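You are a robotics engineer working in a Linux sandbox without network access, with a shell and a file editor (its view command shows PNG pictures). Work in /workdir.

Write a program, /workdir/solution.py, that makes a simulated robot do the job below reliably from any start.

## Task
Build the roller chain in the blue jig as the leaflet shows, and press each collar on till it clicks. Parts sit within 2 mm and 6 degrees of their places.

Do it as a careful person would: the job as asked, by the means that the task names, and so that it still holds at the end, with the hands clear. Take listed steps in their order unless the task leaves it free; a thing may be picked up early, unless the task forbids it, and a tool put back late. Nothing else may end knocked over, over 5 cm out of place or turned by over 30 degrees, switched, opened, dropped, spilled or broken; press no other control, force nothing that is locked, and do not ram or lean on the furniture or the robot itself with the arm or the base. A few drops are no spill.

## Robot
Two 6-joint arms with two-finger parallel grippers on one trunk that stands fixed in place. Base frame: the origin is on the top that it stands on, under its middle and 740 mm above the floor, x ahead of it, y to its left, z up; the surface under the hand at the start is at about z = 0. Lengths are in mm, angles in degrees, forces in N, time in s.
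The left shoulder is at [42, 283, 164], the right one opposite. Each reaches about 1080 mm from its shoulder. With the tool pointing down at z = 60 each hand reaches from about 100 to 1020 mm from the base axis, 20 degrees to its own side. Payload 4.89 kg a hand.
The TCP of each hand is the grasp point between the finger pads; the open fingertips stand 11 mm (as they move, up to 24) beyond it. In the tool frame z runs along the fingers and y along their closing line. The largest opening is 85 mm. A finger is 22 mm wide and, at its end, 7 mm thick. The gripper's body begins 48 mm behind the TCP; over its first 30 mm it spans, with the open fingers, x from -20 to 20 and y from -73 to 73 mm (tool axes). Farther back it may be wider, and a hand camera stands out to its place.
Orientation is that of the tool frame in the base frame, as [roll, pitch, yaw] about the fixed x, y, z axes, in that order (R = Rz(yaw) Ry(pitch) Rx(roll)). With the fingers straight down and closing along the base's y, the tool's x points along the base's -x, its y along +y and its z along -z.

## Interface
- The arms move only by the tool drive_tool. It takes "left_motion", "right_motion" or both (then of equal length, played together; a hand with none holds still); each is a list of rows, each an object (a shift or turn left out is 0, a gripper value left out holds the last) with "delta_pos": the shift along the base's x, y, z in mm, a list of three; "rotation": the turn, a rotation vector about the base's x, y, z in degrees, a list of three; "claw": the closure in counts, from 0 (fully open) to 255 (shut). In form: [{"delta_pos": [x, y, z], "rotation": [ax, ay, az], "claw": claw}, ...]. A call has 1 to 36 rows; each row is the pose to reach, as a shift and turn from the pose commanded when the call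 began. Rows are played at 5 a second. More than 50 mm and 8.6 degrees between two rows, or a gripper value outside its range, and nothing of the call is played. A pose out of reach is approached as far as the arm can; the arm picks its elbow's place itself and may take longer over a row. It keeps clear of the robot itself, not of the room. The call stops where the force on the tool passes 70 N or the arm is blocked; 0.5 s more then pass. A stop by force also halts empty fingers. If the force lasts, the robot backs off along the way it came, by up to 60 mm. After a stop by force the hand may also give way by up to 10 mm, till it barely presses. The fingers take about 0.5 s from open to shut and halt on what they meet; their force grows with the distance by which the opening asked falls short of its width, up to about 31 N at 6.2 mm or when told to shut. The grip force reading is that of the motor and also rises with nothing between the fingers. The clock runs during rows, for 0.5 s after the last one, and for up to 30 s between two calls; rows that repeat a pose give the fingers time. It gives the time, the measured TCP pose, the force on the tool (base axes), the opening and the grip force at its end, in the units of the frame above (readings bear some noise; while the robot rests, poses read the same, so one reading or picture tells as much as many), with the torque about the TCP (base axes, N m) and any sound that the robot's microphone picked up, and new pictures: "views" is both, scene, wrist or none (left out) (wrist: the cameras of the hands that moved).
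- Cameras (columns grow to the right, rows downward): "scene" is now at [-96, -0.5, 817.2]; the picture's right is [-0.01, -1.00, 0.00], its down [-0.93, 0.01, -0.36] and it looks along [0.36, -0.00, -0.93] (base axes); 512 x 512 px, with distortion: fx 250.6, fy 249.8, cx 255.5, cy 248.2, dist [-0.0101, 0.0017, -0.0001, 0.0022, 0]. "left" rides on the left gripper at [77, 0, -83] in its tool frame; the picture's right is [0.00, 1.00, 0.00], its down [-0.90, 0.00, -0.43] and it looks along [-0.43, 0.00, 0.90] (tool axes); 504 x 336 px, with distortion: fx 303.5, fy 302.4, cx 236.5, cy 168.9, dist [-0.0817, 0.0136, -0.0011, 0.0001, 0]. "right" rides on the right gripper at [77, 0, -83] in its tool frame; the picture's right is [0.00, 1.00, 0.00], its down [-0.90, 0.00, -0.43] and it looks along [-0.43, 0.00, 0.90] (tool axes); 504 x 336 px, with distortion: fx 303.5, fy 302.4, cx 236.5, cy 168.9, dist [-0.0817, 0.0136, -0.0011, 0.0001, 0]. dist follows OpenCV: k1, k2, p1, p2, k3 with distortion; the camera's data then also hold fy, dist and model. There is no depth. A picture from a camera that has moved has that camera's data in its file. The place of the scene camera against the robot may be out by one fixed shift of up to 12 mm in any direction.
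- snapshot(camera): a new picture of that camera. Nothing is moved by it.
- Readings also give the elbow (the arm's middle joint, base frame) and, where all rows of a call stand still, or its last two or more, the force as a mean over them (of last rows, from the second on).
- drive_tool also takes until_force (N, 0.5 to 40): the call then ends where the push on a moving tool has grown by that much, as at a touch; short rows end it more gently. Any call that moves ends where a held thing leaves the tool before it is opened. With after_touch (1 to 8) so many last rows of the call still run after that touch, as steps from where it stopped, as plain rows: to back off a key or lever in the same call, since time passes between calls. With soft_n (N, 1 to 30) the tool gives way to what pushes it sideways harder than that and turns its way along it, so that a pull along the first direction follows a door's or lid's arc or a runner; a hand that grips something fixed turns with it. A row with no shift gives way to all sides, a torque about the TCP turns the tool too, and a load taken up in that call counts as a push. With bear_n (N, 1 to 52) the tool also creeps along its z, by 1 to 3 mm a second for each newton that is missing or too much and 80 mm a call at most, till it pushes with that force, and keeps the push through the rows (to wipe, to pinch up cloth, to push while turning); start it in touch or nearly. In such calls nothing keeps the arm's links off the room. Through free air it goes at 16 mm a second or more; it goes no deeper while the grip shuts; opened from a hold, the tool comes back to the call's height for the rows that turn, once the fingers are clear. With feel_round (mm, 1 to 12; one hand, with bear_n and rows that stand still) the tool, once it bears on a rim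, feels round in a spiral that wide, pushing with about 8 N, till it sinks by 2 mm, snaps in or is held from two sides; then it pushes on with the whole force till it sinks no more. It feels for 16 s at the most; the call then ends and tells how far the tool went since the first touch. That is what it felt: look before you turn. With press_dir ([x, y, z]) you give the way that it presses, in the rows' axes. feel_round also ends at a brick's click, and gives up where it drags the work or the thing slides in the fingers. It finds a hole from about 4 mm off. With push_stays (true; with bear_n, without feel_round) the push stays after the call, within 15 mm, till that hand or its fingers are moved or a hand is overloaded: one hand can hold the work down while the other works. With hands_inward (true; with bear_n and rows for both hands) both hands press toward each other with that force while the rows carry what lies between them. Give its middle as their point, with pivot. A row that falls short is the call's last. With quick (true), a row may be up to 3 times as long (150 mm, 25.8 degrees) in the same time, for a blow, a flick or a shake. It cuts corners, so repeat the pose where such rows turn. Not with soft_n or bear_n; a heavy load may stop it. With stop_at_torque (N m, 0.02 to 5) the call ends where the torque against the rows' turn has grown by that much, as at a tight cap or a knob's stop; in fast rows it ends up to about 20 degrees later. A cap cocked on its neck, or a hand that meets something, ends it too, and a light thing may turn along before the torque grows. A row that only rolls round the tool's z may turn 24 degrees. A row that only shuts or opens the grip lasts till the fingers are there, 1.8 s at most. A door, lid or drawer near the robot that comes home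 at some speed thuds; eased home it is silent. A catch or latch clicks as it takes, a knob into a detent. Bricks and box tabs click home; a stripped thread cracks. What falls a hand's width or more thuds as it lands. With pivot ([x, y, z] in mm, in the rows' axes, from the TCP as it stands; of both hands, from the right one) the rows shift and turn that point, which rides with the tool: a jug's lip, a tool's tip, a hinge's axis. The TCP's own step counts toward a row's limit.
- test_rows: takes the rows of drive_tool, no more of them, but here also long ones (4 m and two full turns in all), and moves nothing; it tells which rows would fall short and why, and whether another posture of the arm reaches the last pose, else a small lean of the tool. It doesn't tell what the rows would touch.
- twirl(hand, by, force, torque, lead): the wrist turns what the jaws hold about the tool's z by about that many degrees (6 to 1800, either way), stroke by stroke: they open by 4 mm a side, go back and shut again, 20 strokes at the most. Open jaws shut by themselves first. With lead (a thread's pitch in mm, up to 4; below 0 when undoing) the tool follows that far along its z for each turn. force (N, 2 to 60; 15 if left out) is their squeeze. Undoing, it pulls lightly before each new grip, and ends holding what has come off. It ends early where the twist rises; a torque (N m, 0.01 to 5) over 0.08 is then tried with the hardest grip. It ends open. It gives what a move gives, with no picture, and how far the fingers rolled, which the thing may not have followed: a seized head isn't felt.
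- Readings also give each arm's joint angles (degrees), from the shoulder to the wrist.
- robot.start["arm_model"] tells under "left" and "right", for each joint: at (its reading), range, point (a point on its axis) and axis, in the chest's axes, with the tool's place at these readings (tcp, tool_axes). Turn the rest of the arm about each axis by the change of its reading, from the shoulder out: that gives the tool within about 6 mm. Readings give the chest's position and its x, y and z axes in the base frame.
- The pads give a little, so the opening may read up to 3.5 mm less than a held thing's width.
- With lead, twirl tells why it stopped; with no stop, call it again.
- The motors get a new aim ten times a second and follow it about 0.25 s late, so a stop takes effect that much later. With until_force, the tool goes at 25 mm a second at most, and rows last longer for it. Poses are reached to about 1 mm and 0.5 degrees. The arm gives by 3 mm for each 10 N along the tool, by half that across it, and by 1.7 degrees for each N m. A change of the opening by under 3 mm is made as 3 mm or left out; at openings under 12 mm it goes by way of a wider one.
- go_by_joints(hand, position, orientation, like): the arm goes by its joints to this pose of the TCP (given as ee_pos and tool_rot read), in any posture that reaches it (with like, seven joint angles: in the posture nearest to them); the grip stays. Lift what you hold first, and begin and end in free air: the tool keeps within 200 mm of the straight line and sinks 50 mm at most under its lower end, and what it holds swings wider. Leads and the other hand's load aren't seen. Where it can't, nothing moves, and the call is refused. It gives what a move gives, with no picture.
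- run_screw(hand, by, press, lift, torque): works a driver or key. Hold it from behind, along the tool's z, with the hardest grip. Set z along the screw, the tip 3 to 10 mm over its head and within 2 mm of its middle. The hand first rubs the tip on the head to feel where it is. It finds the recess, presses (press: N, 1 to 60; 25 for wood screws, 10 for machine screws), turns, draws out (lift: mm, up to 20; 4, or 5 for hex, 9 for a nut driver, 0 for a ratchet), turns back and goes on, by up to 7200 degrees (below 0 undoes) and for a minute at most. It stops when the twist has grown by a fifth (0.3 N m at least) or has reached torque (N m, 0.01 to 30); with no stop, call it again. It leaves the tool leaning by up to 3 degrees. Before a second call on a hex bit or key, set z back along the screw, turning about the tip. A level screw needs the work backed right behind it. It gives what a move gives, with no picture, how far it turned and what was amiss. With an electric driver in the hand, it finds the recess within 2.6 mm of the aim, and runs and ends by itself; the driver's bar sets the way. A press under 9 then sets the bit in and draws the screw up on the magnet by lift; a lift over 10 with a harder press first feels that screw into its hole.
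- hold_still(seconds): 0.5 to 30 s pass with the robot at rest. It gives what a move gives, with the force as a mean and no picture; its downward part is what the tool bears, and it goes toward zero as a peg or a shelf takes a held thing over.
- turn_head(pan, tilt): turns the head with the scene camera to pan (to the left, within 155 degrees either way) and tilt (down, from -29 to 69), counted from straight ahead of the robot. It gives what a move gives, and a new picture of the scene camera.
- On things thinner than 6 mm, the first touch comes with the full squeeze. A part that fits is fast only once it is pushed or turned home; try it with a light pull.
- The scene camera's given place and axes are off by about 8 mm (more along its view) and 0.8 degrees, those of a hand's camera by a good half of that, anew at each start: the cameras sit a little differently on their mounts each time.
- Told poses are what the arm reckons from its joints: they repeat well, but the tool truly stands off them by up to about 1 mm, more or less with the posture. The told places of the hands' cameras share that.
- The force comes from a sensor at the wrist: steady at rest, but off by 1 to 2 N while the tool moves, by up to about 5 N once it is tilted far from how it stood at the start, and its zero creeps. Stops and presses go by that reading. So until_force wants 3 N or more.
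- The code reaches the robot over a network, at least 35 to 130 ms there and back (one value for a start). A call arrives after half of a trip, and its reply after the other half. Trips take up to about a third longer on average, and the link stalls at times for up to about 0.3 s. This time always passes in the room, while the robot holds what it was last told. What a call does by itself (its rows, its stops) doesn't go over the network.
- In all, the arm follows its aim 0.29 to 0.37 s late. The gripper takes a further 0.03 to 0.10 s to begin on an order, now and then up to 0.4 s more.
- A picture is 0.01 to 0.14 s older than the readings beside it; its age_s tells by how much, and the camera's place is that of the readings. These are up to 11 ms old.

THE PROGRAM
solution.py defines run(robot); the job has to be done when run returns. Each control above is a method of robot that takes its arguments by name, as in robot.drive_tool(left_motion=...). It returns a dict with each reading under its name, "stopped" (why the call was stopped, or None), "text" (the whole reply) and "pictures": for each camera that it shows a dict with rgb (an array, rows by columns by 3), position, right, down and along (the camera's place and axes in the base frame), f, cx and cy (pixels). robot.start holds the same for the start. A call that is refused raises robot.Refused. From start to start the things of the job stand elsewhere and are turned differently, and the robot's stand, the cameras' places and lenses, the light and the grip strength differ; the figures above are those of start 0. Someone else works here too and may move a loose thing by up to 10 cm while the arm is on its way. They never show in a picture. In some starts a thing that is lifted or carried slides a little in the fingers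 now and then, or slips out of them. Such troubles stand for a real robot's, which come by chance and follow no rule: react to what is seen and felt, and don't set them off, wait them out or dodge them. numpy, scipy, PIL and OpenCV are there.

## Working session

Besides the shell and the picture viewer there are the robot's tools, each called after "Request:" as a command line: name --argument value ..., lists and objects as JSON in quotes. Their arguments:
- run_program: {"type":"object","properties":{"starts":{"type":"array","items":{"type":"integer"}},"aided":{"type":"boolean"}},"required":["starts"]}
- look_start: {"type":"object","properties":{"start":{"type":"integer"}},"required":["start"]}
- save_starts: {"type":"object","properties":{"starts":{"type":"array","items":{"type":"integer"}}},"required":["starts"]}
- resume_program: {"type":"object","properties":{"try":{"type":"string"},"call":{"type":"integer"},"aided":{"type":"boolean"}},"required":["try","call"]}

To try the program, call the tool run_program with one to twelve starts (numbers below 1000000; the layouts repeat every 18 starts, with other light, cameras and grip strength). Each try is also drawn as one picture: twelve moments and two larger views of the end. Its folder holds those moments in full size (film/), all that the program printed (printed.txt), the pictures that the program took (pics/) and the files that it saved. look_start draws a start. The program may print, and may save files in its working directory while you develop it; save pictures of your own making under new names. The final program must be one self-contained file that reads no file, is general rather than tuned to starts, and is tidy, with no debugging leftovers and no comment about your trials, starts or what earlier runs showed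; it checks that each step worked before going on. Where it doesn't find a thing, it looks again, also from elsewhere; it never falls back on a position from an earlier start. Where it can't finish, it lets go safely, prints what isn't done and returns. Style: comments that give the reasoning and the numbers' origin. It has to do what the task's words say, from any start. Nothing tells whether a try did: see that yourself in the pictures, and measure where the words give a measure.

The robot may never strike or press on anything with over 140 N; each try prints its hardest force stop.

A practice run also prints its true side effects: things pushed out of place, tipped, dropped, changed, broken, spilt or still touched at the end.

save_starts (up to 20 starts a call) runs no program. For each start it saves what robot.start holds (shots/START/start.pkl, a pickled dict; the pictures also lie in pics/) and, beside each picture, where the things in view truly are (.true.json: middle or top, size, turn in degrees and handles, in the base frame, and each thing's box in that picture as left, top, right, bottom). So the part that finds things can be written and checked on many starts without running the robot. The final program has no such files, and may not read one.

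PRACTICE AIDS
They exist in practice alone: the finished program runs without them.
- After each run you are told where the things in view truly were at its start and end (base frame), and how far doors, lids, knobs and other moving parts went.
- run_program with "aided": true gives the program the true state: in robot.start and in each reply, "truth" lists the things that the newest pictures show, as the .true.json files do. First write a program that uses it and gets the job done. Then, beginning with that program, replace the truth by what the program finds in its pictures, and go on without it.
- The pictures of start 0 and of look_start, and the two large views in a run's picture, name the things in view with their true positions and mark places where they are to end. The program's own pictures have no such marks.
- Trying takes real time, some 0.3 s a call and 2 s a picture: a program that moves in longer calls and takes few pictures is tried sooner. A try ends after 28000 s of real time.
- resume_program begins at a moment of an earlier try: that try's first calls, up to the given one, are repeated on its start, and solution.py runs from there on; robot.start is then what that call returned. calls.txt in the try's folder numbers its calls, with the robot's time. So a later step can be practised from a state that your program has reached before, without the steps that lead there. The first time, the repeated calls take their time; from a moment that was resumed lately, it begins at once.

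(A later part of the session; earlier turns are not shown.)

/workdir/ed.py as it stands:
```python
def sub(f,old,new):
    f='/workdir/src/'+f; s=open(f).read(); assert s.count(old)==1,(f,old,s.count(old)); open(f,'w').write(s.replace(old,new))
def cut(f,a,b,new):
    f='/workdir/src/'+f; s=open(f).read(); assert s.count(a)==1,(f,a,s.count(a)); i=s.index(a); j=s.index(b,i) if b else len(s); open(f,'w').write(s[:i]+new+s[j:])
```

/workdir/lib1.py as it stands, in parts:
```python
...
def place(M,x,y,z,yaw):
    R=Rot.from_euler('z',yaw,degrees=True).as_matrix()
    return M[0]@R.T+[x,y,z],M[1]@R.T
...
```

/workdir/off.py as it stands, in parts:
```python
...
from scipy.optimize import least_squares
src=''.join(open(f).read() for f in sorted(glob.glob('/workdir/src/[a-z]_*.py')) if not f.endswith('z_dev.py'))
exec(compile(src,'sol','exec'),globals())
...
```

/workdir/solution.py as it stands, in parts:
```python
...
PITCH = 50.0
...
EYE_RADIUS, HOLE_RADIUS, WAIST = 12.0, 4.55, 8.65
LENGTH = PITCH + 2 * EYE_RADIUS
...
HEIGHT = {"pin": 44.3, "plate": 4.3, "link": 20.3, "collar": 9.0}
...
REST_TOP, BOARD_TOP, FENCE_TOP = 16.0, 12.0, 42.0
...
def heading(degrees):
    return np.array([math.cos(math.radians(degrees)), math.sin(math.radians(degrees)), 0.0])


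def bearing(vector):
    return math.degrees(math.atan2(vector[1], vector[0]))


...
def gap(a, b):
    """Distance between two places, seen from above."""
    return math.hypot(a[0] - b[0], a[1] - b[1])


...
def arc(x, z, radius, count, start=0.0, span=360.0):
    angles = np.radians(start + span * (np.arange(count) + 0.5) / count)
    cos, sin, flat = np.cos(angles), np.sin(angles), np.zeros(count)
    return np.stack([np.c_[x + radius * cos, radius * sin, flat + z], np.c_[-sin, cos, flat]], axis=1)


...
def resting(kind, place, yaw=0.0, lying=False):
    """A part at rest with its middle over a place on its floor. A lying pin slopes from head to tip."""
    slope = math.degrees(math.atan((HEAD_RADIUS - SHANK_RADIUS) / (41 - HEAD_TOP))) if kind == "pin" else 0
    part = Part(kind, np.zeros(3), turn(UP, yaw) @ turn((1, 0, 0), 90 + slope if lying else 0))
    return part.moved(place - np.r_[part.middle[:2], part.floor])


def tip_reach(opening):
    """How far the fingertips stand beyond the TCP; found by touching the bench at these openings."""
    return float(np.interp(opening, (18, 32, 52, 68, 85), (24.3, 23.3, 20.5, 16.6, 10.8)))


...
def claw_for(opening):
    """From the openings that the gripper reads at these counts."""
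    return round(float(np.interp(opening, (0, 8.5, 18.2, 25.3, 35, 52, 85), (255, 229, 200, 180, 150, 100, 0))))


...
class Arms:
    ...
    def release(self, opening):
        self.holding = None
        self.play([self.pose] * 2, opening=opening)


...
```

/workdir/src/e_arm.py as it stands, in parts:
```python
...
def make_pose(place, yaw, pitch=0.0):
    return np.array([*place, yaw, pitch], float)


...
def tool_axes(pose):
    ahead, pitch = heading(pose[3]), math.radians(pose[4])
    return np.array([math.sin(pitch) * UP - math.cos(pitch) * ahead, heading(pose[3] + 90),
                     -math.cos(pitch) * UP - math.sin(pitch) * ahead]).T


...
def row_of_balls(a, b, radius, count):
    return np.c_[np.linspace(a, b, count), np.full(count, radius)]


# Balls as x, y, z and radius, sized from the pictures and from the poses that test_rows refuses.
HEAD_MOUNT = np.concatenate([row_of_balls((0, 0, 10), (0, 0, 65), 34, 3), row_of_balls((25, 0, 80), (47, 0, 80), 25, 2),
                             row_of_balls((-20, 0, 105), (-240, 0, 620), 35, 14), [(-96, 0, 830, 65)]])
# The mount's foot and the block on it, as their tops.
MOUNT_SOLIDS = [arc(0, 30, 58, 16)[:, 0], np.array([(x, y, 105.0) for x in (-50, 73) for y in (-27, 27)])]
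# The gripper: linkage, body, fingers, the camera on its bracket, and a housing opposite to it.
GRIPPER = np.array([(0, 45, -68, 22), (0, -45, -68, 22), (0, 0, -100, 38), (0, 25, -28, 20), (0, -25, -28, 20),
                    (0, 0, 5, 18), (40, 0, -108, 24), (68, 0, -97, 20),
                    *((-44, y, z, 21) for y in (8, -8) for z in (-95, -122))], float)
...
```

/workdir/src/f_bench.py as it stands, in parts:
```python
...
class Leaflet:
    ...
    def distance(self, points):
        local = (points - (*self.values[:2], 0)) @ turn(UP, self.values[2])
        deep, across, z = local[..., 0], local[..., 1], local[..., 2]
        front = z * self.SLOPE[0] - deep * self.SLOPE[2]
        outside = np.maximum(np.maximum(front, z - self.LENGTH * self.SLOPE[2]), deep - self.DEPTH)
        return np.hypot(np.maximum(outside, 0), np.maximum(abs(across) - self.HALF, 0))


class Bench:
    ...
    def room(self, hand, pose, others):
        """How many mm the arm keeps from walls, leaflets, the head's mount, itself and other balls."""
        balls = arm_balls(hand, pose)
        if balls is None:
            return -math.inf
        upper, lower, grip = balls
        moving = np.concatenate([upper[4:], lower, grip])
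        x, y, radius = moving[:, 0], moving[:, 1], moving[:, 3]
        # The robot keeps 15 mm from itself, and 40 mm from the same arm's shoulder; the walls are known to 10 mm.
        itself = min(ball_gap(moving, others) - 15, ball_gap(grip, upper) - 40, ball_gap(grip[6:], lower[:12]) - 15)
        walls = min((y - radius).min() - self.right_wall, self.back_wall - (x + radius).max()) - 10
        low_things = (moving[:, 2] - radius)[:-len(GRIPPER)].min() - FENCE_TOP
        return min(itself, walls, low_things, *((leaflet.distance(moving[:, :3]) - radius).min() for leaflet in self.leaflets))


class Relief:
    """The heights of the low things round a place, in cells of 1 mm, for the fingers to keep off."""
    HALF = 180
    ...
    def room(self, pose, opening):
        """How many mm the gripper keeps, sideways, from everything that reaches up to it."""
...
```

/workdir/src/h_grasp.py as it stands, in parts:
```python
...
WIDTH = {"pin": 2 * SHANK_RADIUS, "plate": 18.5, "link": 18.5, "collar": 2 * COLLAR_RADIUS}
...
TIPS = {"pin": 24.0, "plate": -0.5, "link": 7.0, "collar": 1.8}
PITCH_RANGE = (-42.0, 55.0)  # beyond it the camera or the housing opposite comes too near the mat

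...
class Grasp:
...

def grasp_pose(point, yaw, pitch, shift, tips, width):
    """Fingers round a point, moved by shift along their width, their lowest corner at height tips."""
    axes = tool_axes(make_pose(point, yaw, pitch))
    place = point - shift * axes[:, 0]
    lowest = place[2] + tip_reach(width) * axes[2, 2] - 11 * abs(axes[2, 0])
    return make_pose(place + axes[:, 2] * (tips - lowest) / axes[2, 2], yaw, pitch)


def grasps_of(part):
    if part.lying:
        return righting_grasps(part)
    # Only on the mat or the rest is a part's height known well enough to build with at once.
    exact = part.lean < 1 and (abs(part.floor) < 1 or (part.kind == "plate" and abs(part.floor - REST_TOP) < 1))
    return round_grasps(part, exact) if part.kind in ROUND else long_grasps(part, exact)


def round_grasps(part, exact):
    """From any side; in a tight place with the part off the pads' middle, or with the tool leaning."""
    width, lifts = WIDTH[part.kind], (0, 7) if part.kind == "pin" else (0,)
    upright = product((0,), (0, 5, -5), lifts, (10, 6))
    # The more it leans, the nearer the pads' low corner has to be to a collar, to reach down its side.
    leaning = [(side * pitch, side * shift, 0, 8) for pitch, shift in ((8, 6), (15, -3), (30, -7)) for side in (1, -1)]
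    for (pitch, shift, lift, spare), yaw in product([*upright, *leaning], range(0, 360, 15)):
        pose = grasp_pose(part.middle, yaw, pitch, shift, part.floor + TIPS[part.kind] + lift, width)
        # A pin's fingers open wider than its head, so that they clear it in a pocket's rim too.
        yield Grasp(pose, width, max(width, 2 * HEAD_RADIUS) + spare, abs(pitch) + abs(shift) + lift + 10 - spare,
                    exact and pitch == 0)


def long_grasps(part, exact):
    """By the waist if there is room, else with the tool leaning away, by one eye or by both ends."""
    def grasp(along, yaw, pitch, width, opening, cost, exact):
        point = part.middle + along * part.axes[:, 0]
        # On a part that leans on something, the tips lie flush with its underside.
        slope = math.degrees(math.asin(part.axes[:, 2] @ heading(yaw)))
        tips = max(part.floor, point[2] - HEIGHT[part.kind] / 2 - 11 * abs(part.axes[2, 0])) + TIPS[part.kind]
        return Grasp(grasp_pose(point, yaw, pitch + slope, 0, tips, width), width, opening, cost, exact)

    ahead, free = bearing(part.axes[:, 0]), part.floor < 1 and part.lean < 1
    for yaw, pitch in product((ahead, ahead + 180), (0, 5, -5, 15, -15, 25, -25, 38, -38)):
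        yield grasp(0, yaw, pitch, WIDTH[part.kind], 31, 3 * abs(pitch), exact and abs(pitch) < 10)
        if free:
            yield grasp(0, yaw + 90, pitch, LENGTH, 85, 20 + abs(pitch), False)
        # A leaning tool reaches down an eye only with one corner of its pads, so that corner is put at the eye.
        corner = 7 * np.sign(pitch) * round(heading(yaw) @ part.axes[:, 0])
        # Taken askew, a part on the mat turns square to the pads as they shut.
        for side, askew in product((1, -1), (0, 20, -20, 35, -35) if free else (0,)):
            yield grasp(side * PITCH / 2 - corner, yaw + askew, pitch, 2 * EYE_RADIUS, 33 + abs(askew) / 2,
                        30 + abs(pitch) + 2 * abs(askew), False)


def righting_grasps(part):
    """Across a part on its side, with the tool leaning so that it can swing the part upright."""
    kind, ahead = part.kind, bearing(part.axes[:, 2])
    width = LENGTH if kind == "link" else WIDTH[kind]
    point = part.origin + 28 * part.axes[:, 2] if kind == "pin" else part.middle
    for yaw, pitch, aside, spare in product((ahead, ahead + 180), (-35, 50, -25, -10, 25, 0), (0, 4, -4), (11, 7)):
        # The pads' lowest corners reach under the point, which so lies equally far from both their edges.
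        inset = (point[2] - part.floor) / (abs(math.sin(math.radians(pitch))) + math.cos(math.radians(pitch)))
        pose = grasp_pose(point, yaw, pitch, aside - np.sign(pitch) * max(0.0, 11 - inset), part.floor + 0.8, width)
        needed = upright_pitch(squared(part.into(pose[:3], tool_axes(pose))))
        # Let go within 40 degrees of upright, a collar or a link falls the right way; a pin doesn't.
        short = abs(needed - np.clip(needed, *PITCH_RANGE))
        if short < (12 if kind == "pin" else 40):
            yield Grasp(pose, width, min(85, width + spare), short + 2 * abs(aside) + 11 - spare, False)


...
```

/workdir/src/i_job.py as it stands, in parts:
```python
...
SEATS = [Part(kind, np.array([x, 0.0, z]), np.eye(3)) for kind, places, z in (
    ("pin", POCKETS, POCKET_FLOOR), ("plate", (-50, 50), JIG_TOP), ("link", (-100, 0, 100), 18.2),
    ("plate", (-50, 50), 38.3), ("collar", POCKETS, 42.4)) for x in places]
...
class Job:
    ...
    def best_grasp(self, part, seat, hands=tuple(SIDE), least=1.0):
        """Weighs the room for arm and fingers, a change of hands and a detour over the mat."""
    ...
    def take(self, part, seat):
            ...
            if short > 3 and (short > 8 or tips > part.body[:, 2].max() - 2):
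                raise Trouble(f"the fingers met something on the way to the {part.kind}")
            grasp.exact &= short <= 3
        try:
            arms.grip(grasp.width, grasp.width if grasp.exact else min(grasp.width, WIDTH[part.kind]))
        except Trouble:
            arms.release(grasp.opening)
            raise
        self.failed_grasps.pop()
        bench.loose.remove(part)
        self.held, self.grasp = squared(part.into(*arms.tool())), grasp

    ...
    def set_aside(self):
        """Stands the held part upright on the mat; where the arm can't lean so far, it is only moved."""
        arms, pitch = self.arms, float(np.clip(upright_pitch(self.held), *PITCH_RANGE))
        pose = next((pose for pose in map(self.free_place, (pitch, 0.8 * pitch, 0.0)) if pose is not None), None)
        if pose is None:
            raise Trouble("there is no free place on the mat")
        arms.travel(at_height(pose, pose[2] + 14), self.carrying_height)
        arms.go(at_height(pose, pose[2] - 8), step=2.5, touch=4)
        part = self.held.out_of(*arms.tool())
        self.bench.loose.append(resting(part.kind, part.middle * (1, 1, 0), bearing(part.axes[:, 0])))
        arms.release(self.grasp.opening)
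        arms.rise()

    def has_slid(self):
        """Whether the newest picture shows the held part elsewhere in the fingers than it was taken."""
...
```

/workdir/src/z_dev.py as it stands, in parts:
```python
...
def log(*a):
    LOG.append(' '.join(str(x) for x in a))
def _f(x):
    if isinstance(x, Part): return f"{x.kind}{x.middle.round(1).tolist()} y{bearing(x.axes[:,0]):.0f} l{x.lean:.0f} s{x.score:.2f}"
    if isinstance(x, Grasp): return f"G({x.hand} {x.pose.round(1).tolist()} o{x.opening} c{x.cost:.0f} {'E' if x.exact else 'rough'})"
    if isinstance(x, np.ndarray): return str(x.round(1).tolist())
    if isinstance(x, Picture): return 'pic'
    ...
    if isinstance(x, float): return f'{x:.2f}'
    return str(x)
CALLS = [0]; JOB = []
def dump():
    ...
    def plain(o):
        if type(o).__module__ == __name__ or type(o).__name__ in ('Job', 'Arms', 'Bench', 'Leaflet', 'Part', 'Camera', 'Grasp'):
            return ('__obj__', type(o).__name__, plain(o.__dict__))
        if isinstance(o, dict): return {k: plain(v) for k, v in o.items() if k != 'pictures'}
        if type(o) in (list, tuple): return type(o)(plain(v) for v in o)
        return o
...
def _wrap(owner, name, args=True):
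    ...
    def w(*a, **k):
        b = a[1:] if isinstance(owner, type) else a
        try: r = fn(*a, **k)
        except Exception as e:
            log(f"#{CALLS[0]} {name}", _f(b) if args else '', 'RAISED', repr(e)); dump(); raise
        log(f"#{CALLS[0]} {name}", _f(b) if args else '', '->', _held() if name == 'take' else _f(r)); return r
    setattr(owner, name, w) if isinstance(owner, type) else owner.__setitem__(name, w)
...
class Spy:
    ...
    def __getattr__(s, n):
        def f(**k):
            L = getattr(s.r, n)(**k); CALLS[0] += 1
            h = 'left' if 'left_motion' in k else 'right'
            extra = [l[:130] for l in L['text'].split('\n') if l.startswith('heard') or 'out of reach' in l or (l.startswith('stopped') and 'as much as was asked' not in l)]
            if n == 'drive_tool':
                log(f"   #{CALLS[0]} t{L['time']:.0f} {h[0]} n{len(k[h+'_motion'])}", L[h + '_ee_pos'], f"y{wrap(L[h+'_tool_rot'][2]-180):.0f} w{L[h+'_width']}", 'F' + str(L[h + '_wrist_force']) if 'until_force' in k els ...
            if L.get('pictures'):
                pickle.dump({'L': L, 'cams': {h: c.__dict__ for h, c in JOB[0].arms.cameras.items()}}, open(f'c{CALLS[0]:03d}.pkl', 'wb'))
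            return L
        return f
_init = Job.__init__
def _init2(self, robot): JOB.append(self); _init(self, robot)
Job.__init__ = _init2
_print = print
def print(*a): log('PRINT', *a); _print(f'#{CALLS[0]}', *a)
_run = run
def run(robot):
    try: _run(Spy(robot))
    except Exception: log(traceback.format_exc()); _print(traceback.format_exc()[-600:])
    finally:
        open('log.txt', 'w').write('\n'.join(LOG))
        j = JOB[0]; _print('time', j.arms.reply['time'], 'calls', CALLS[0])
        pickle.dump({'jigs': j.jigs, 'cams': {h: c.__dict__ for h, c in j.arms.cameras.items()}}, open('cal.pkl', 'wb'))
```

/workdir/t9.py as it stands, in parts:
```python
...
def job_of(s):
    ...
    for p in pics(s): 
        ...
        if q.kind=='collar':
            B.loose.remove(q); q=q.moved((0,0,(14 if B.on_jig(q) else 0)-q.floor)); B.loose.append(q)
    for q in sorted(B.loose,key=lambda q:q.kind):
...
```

```bash
cd /workdir; cp -r src src_bak3; python3 - <<'E'
from ed import *
cut('e_arm.py','HEAD_MOUNT = ','# The gripper: linkage','''HEAD_MOUNT = np.concatenate([row_of_balls((0, 0, 10), (0, 0, 65), 34, 3),
                             row_of_balls((-20, 0, 105), (-240, 0, 620), 35, 14), [(-96, 0, 830, 65)]])
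# A block overhangs the mount's foot, and the robot doesn't keep clear of it by itself: its two corners.
BLOCK = np.array([(-50.0, -27.0, 80.0), (73.0, 27.0, 105.0)])
MOUNT_SOLIDS = [arc(0, 30, 60, 16)[:, 0], np.array(list(product(*BLOCK.T)))]
''')
sub('f_bench.py','''        low_things = (moving[:, 2] - radius)[:-len(GRIPPER)].min() - FENCE_TOP
        return min(itself, walls, low_things, *((leaflet.distance(moving[:, :3]) - radius).min() for leaflet in self.leaflets))
''','''        low_things = (moving[:, 2] - radius)[:-len(GRIPPER)].min() - FENCE_TOP
        # The fingers' balls are 7 mm wider than the fingers.
        block = (np.linalg.norm(moving[:, :3] - moving[:, :3].clip(*BLOCK), axis=1) - radius).min() + 7
        leaflets = [(leaflet.distance(moving[:, :3]) - radius).min() for leaflet in self.leaflets]
        return min(itself, walls, low_things, block, *leaflets)
''')
cut('h_grasp.py','def grasp_pose','def grasps_of','''def grasp_pose(point, yaw, pitch, shift, tips, width, slack=math.inf):
    """Fingers round a point, moved by shift along their width, their lowest corner at height tips.

    Leaning pads reach far down only near that corner: at the point, their edge is at most slack above it.
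    """
    axes, low = tool_axes(make_pose(point, yaw, pitch)), math.copysign(11, pitch)
    corner = point - (shift + low) * axes[:, 0]
    corner += axes[:, 2] * (tips - corner[2]) / axes[2, 2]
    rise = gap(corner, point) * abs(math.tan(math.radians(pitch)))
    if rise > slack:
        corner[:2] += (point - corner)[:2] * (1 - slack / rise)
    return make_pose(corner + low * axes[:, 0] - tip_reach(width) * axes[:, 2], yaw, pitch)


''')
cut('h_grasp.py','    # The more it leans, the nearer','        # A pin\'s fingers open','''    leaning = [(pitch, 6 * np.sign(pitch), 0, 8) for pitch in (8, -8, 15, -15, 30, -30, 42)]
    for (pitch, shift, lift, spare), yaw in product([*upright, *leaning], range(0, 360, 15)):
        pose = grasp_pose(part.middle, yaw, pitch, shift, part.floor + TIPS[part.kind] + lift, width, SLACK[part.kind])
''')
sub('h_grasp.py','PITCH_RANGE = ','''SLACK = {"pin": 4.0, "plate": 0.8, "link": 4.0, "collar": 2.3}  # how much higher they may be and still hold
PITCH_RANGE = ''')
cut('h_grasp.py','def long_grasps','def righting_grasps','''def long_grasps(part, exact):
    """By the waist if there is room, else with the tool leaning away, by one eye or by both ends."""
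    def grasp(along, yaw, pitch, width, opening, cost, exact=False):
        point = part.middle + along * part.axes[:, 0]
        # On a part that leans on something, the tips lie flush with its underside.
        slope = math.degrees(math.asin(part.axes[:, 2] @ heading(yaw)))
        tips = max(part.floor, point[2] - HEIGHT[kind] / 2 - 11 * abs(part.axes[2, 0])) + TIPS[kind]
        slack = SLACK[kind] if pitch and width != WIDTH[kind] else math.inf
        return Grasp(grasp_pose(point, yaw, pitch + slope, 0, tips, width, slack), width, opening, cost, exact)

    kind, ahead, level = part.kind, bearing(part.axes[:, 0]), part.lean < 1
    for yaw, pitch in product((ahead, ahead + 180), (0, 5, -5, 15, -15, 25, -25, 38, -38)):
        # The pads meet the hollow waist with their two edges, and the higher one would ride up over a plate.
        if kind == "link" or pitch == 0:
            yield grasp(0, yaw, pitch, WIDTH[kind], 31, 3 * abs(pitch), exact and abs(pitch) < 10)
        if level:
            yield grasp(0, yaw + 90, pitch, LENGTH, 85, 20 + abs(pitch))
        # Taken askew, a part turns square to the pads as they shut.
        for side, askew in product((1, -1), (0, 20, -20, 35, -35) if level else (0,)):
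            yield grasp(side * PITCH / 2, yaw + askew, pitch, 2 * EYE_RADIUS, 33 + abs(askew) / 2,
                        30 + abs(pitch) + 2 * abs(askew))


''')
sub('h_grasp.py',"aside - np.sign(pitch) * max(0.0, 11 - inset), part.floor + 0.8, width)","aside - np.sign(pitch) * max(0.0, 11 - inset), part.floor + 0.8, width)")
sub('i_job.py','''        self.failed_grasps.pop()
        bench.loose.remove(part)''','''        bench.loose.remove(part)''')
sub('i_job.py','''        arms.release(self.grasp.opening)
        arms.rise()

    def has_slid''','''        self.let_go()
        arms.rise()

    def let_go(self):
        """A grasp counts as failed until it has brought its part to a place."""
        self.arms.release(self.grasp.opening)
        self.failed_grasps.pop()

    def has_slid''')
sub('i_job.py','''            arms.release(self.grasp.opening)
        except Slipped:''','''            self.let_go()
        except Slipped:''')
sub('z_dev.py',"return {k: plain(v) for k, v in o.items() if k != 'pictures'}","return {k: plain(v) for k, v in o.items() if k != 'pictures' and isinstance(k, str)}")
sub('z_dev.py',"""            L = getattr(s.r, n)(**k); CALLS[0] += 1
            h = 'left' if 'left_motion' in k else 'right'
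""","""            h = 'left' if 'left_motion' in k else 'right'
            drop = n == 'drive_tool' and JOB[0].arms.holding and FRESH[0] and 'until_force' not in k and len(k[h + '_motion']) > 4
            if drop: FRESH[0] = False
            if drop and RNG[0].random() < DROP:
                rows = k[h + '_motion']; m = int(RNG[0].integers(3, min(len(rows), 11)))
                rows = [dict(r) for r in rows[:m + 2]]
                for r in rows[m - 1:]: r['claw'] = claw_for(min(85, JOB[0].arms.holding + 12))
                s.r.drive_tool(**{h + '_motion': rows}, views='none')
                L = dict(s.r.drive_tool(**{h + '_motion': [{'claw': 255}] * 4}, views='wrist')); CALLS[0] += 2
                L['stopped'] = 'injected'; log('DROPPED', JOB[0].held.kind, [(t['centre'], t['yaw'], t['tilt']) for t in L.get('truth', []) if JOB[0].held.kind in t['name'] and 'centre' in t and gap(t['centre'], L[h + '_ee_pos']) < 100 and t['name'][-4:] not in ('rest', 'oard')])
            else:
                L = getattr(s.r, n)(**k); CALLS[0] += 1
""")
sub('z_dev.py',"CALLS = [0]; JOB = []","CALLS = [0]; JOB = []; FRESH = [False]; RNG = []; DROP = 0.0")
sub('z_dev.py',"        log(f\"#{CALLS[0]} {name}\", _f(b) if args else '', '->',","        if name == 'take': FRESH[0] = True\n        log(f\"#{CALLS[0]} {name}\", _f(b) if args else '', '->',")
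sub('z_dev.py',"    try: _run(Spy(robot))","    RNG.append(np.random.default_rng(int(robot.start['pictures']['scene']['rgb'].sum())))\n    try: _run(Spy(robot))")
sub('z_dev.py',"def print(*a): log('PRINT', *a); _print(f'#{CALLS[0]}', *a)","def print(*a):\n    log('PRINT', *a)\n    if 'Trying' not in a[0]: _print(f'#{CALLS[0]}', *a)")
E
cat > mk.sh <<'E'
#!/bin/bash
# mk.sh [final | drop probability]
cd /workdir
if [ "$1" = final ]; then cat $(ls src/[a-y]_*.py) > solution.py; else cat src/[a-z]_*.py > solution.py; echo "DROP = ${1:-0.0}" >> solution.py; fi
python3 -m py_compile solution.py && wc -l solution.py
E
./mk.sh; sed -i 's/B.on_jig(q)/B.in_the_way(q)/' t9.py; cat > t25.py <<'E'
from t9 import *
j=job_of(3); B=j.bench
for kind,c,y in (('collar',(89,-27,0),0),('collar',(85,0,0),0),('collar',(80,-10,0),0),('pin',(92,-42,0),0),('pin',(88,0,0),0),('plate',(157.7,-289.2,16),-92),('plate',(225.8,-427.5,16),-75),('plate',(214.7,-431.4,16),-82),('plate',(180,-431.4,0),-82),('link',(180,-431.4,0),-82),('link',(95,0,0),90),('plate',(95,0,0),90)):
    m=resting(kind,np.array(c,float),y); B.loose=[m]; B.bare[:]=True
    g=j.best_grasp(m,next(x for x in SEATS if x.kind==kind),least=1.0)
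    print(kind,c,g and (g.hand,g.pose.round(1),g.opening,round(g.cost),g.exact,round(j.arms.room(g.hand,g.pose)),round(Relief(B,m.middle,m).room(g.pose,g.opening))))
E
python3 t25.py
```

```text
1803 solution.pyTraceback (most recent call last):
  File "/workdir/t25.py", line 2, in <module>
    j=job_of(3); B=j.bench
  File "/workdir/t9.py", line 6, in job_of
    sc=pic(F[1],Camera()); jig=S[s][1]; align(sc,jig)
           ~^^^
IndexError: list index out of range
```

```bash
cd /workdir; ls -d runs/006*; sed -i 's/job_of(3)/job_of(21)/' t25.py; python3 t25.py
```

```text
runs/006_start19
runs/006_start20
runs/006_start21
runs/006_start23
runs/006_start24
runs/006_start25
runs/006_start26
runs/006_start27
runs/006_start29
runs/006_start31
runs/006_start32
runs/006_start35
collar (89, -27, 0) ('left', array([ 93.1, -28.1,  28.1, 345. ,  15. ]), 25.0, 150, False, 13, 7)
collar (85, 0, 0) None
collar (80, -10, 0) None
pin (92, -42, 0) ('left', array([ 94.5, -46.3,  48.3, 300. ,   0. ]), 24.0, 14, np.True_, 19, 13)
pin (88, 0, 0) ('left', array([ 93. ,  -0. ,  48.3, 180. ,   0. ]), 24.0, 89, np.True_, 7, 4)
plate (157.7, -289.2, 16) ('left', array([ 157.7, -289.2,   39.8,  -92. ,    0. ]), 31, 81, np.True_, 5, 75)
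plate (225.8, -427.5, 16) ('left', array([ 225.8, -427.5,   39.8,  -75. ,    0. ]), 31, 88, np.True_, 4, 118)
plate (214.7, -431.4, 16) ('left', array([ 212.6, -431.7,   33.3,  188. ,  -25. ]), 85, 128, False, 34, 113)
plate (180, -431.4, 0) ('left', array([ 181.3, -431.2,   17.7,  188. ,  -38. ]), 85, 239, False, 10, 94)
link (180, -431.4, 0) ('left', array([ 184.7, -430.7,   24.8,  188. ,  -25. ]), 85, 205, False, 6, 99)
link (95, 0, 0) ('left', array([ 98.7,  -0. ,  23.9, 360. ,  15. ]), 85, 143, False, 14, 14)
plate (95, 0, 0) ('left', array([ 96.3,  -0. ,  17.7, 180. , -38. ]), 85, 174, False, 26, 17)
```

```bash
cd /workdir; ./mk.sh 0.3
```

```text
1803 solution.py
```

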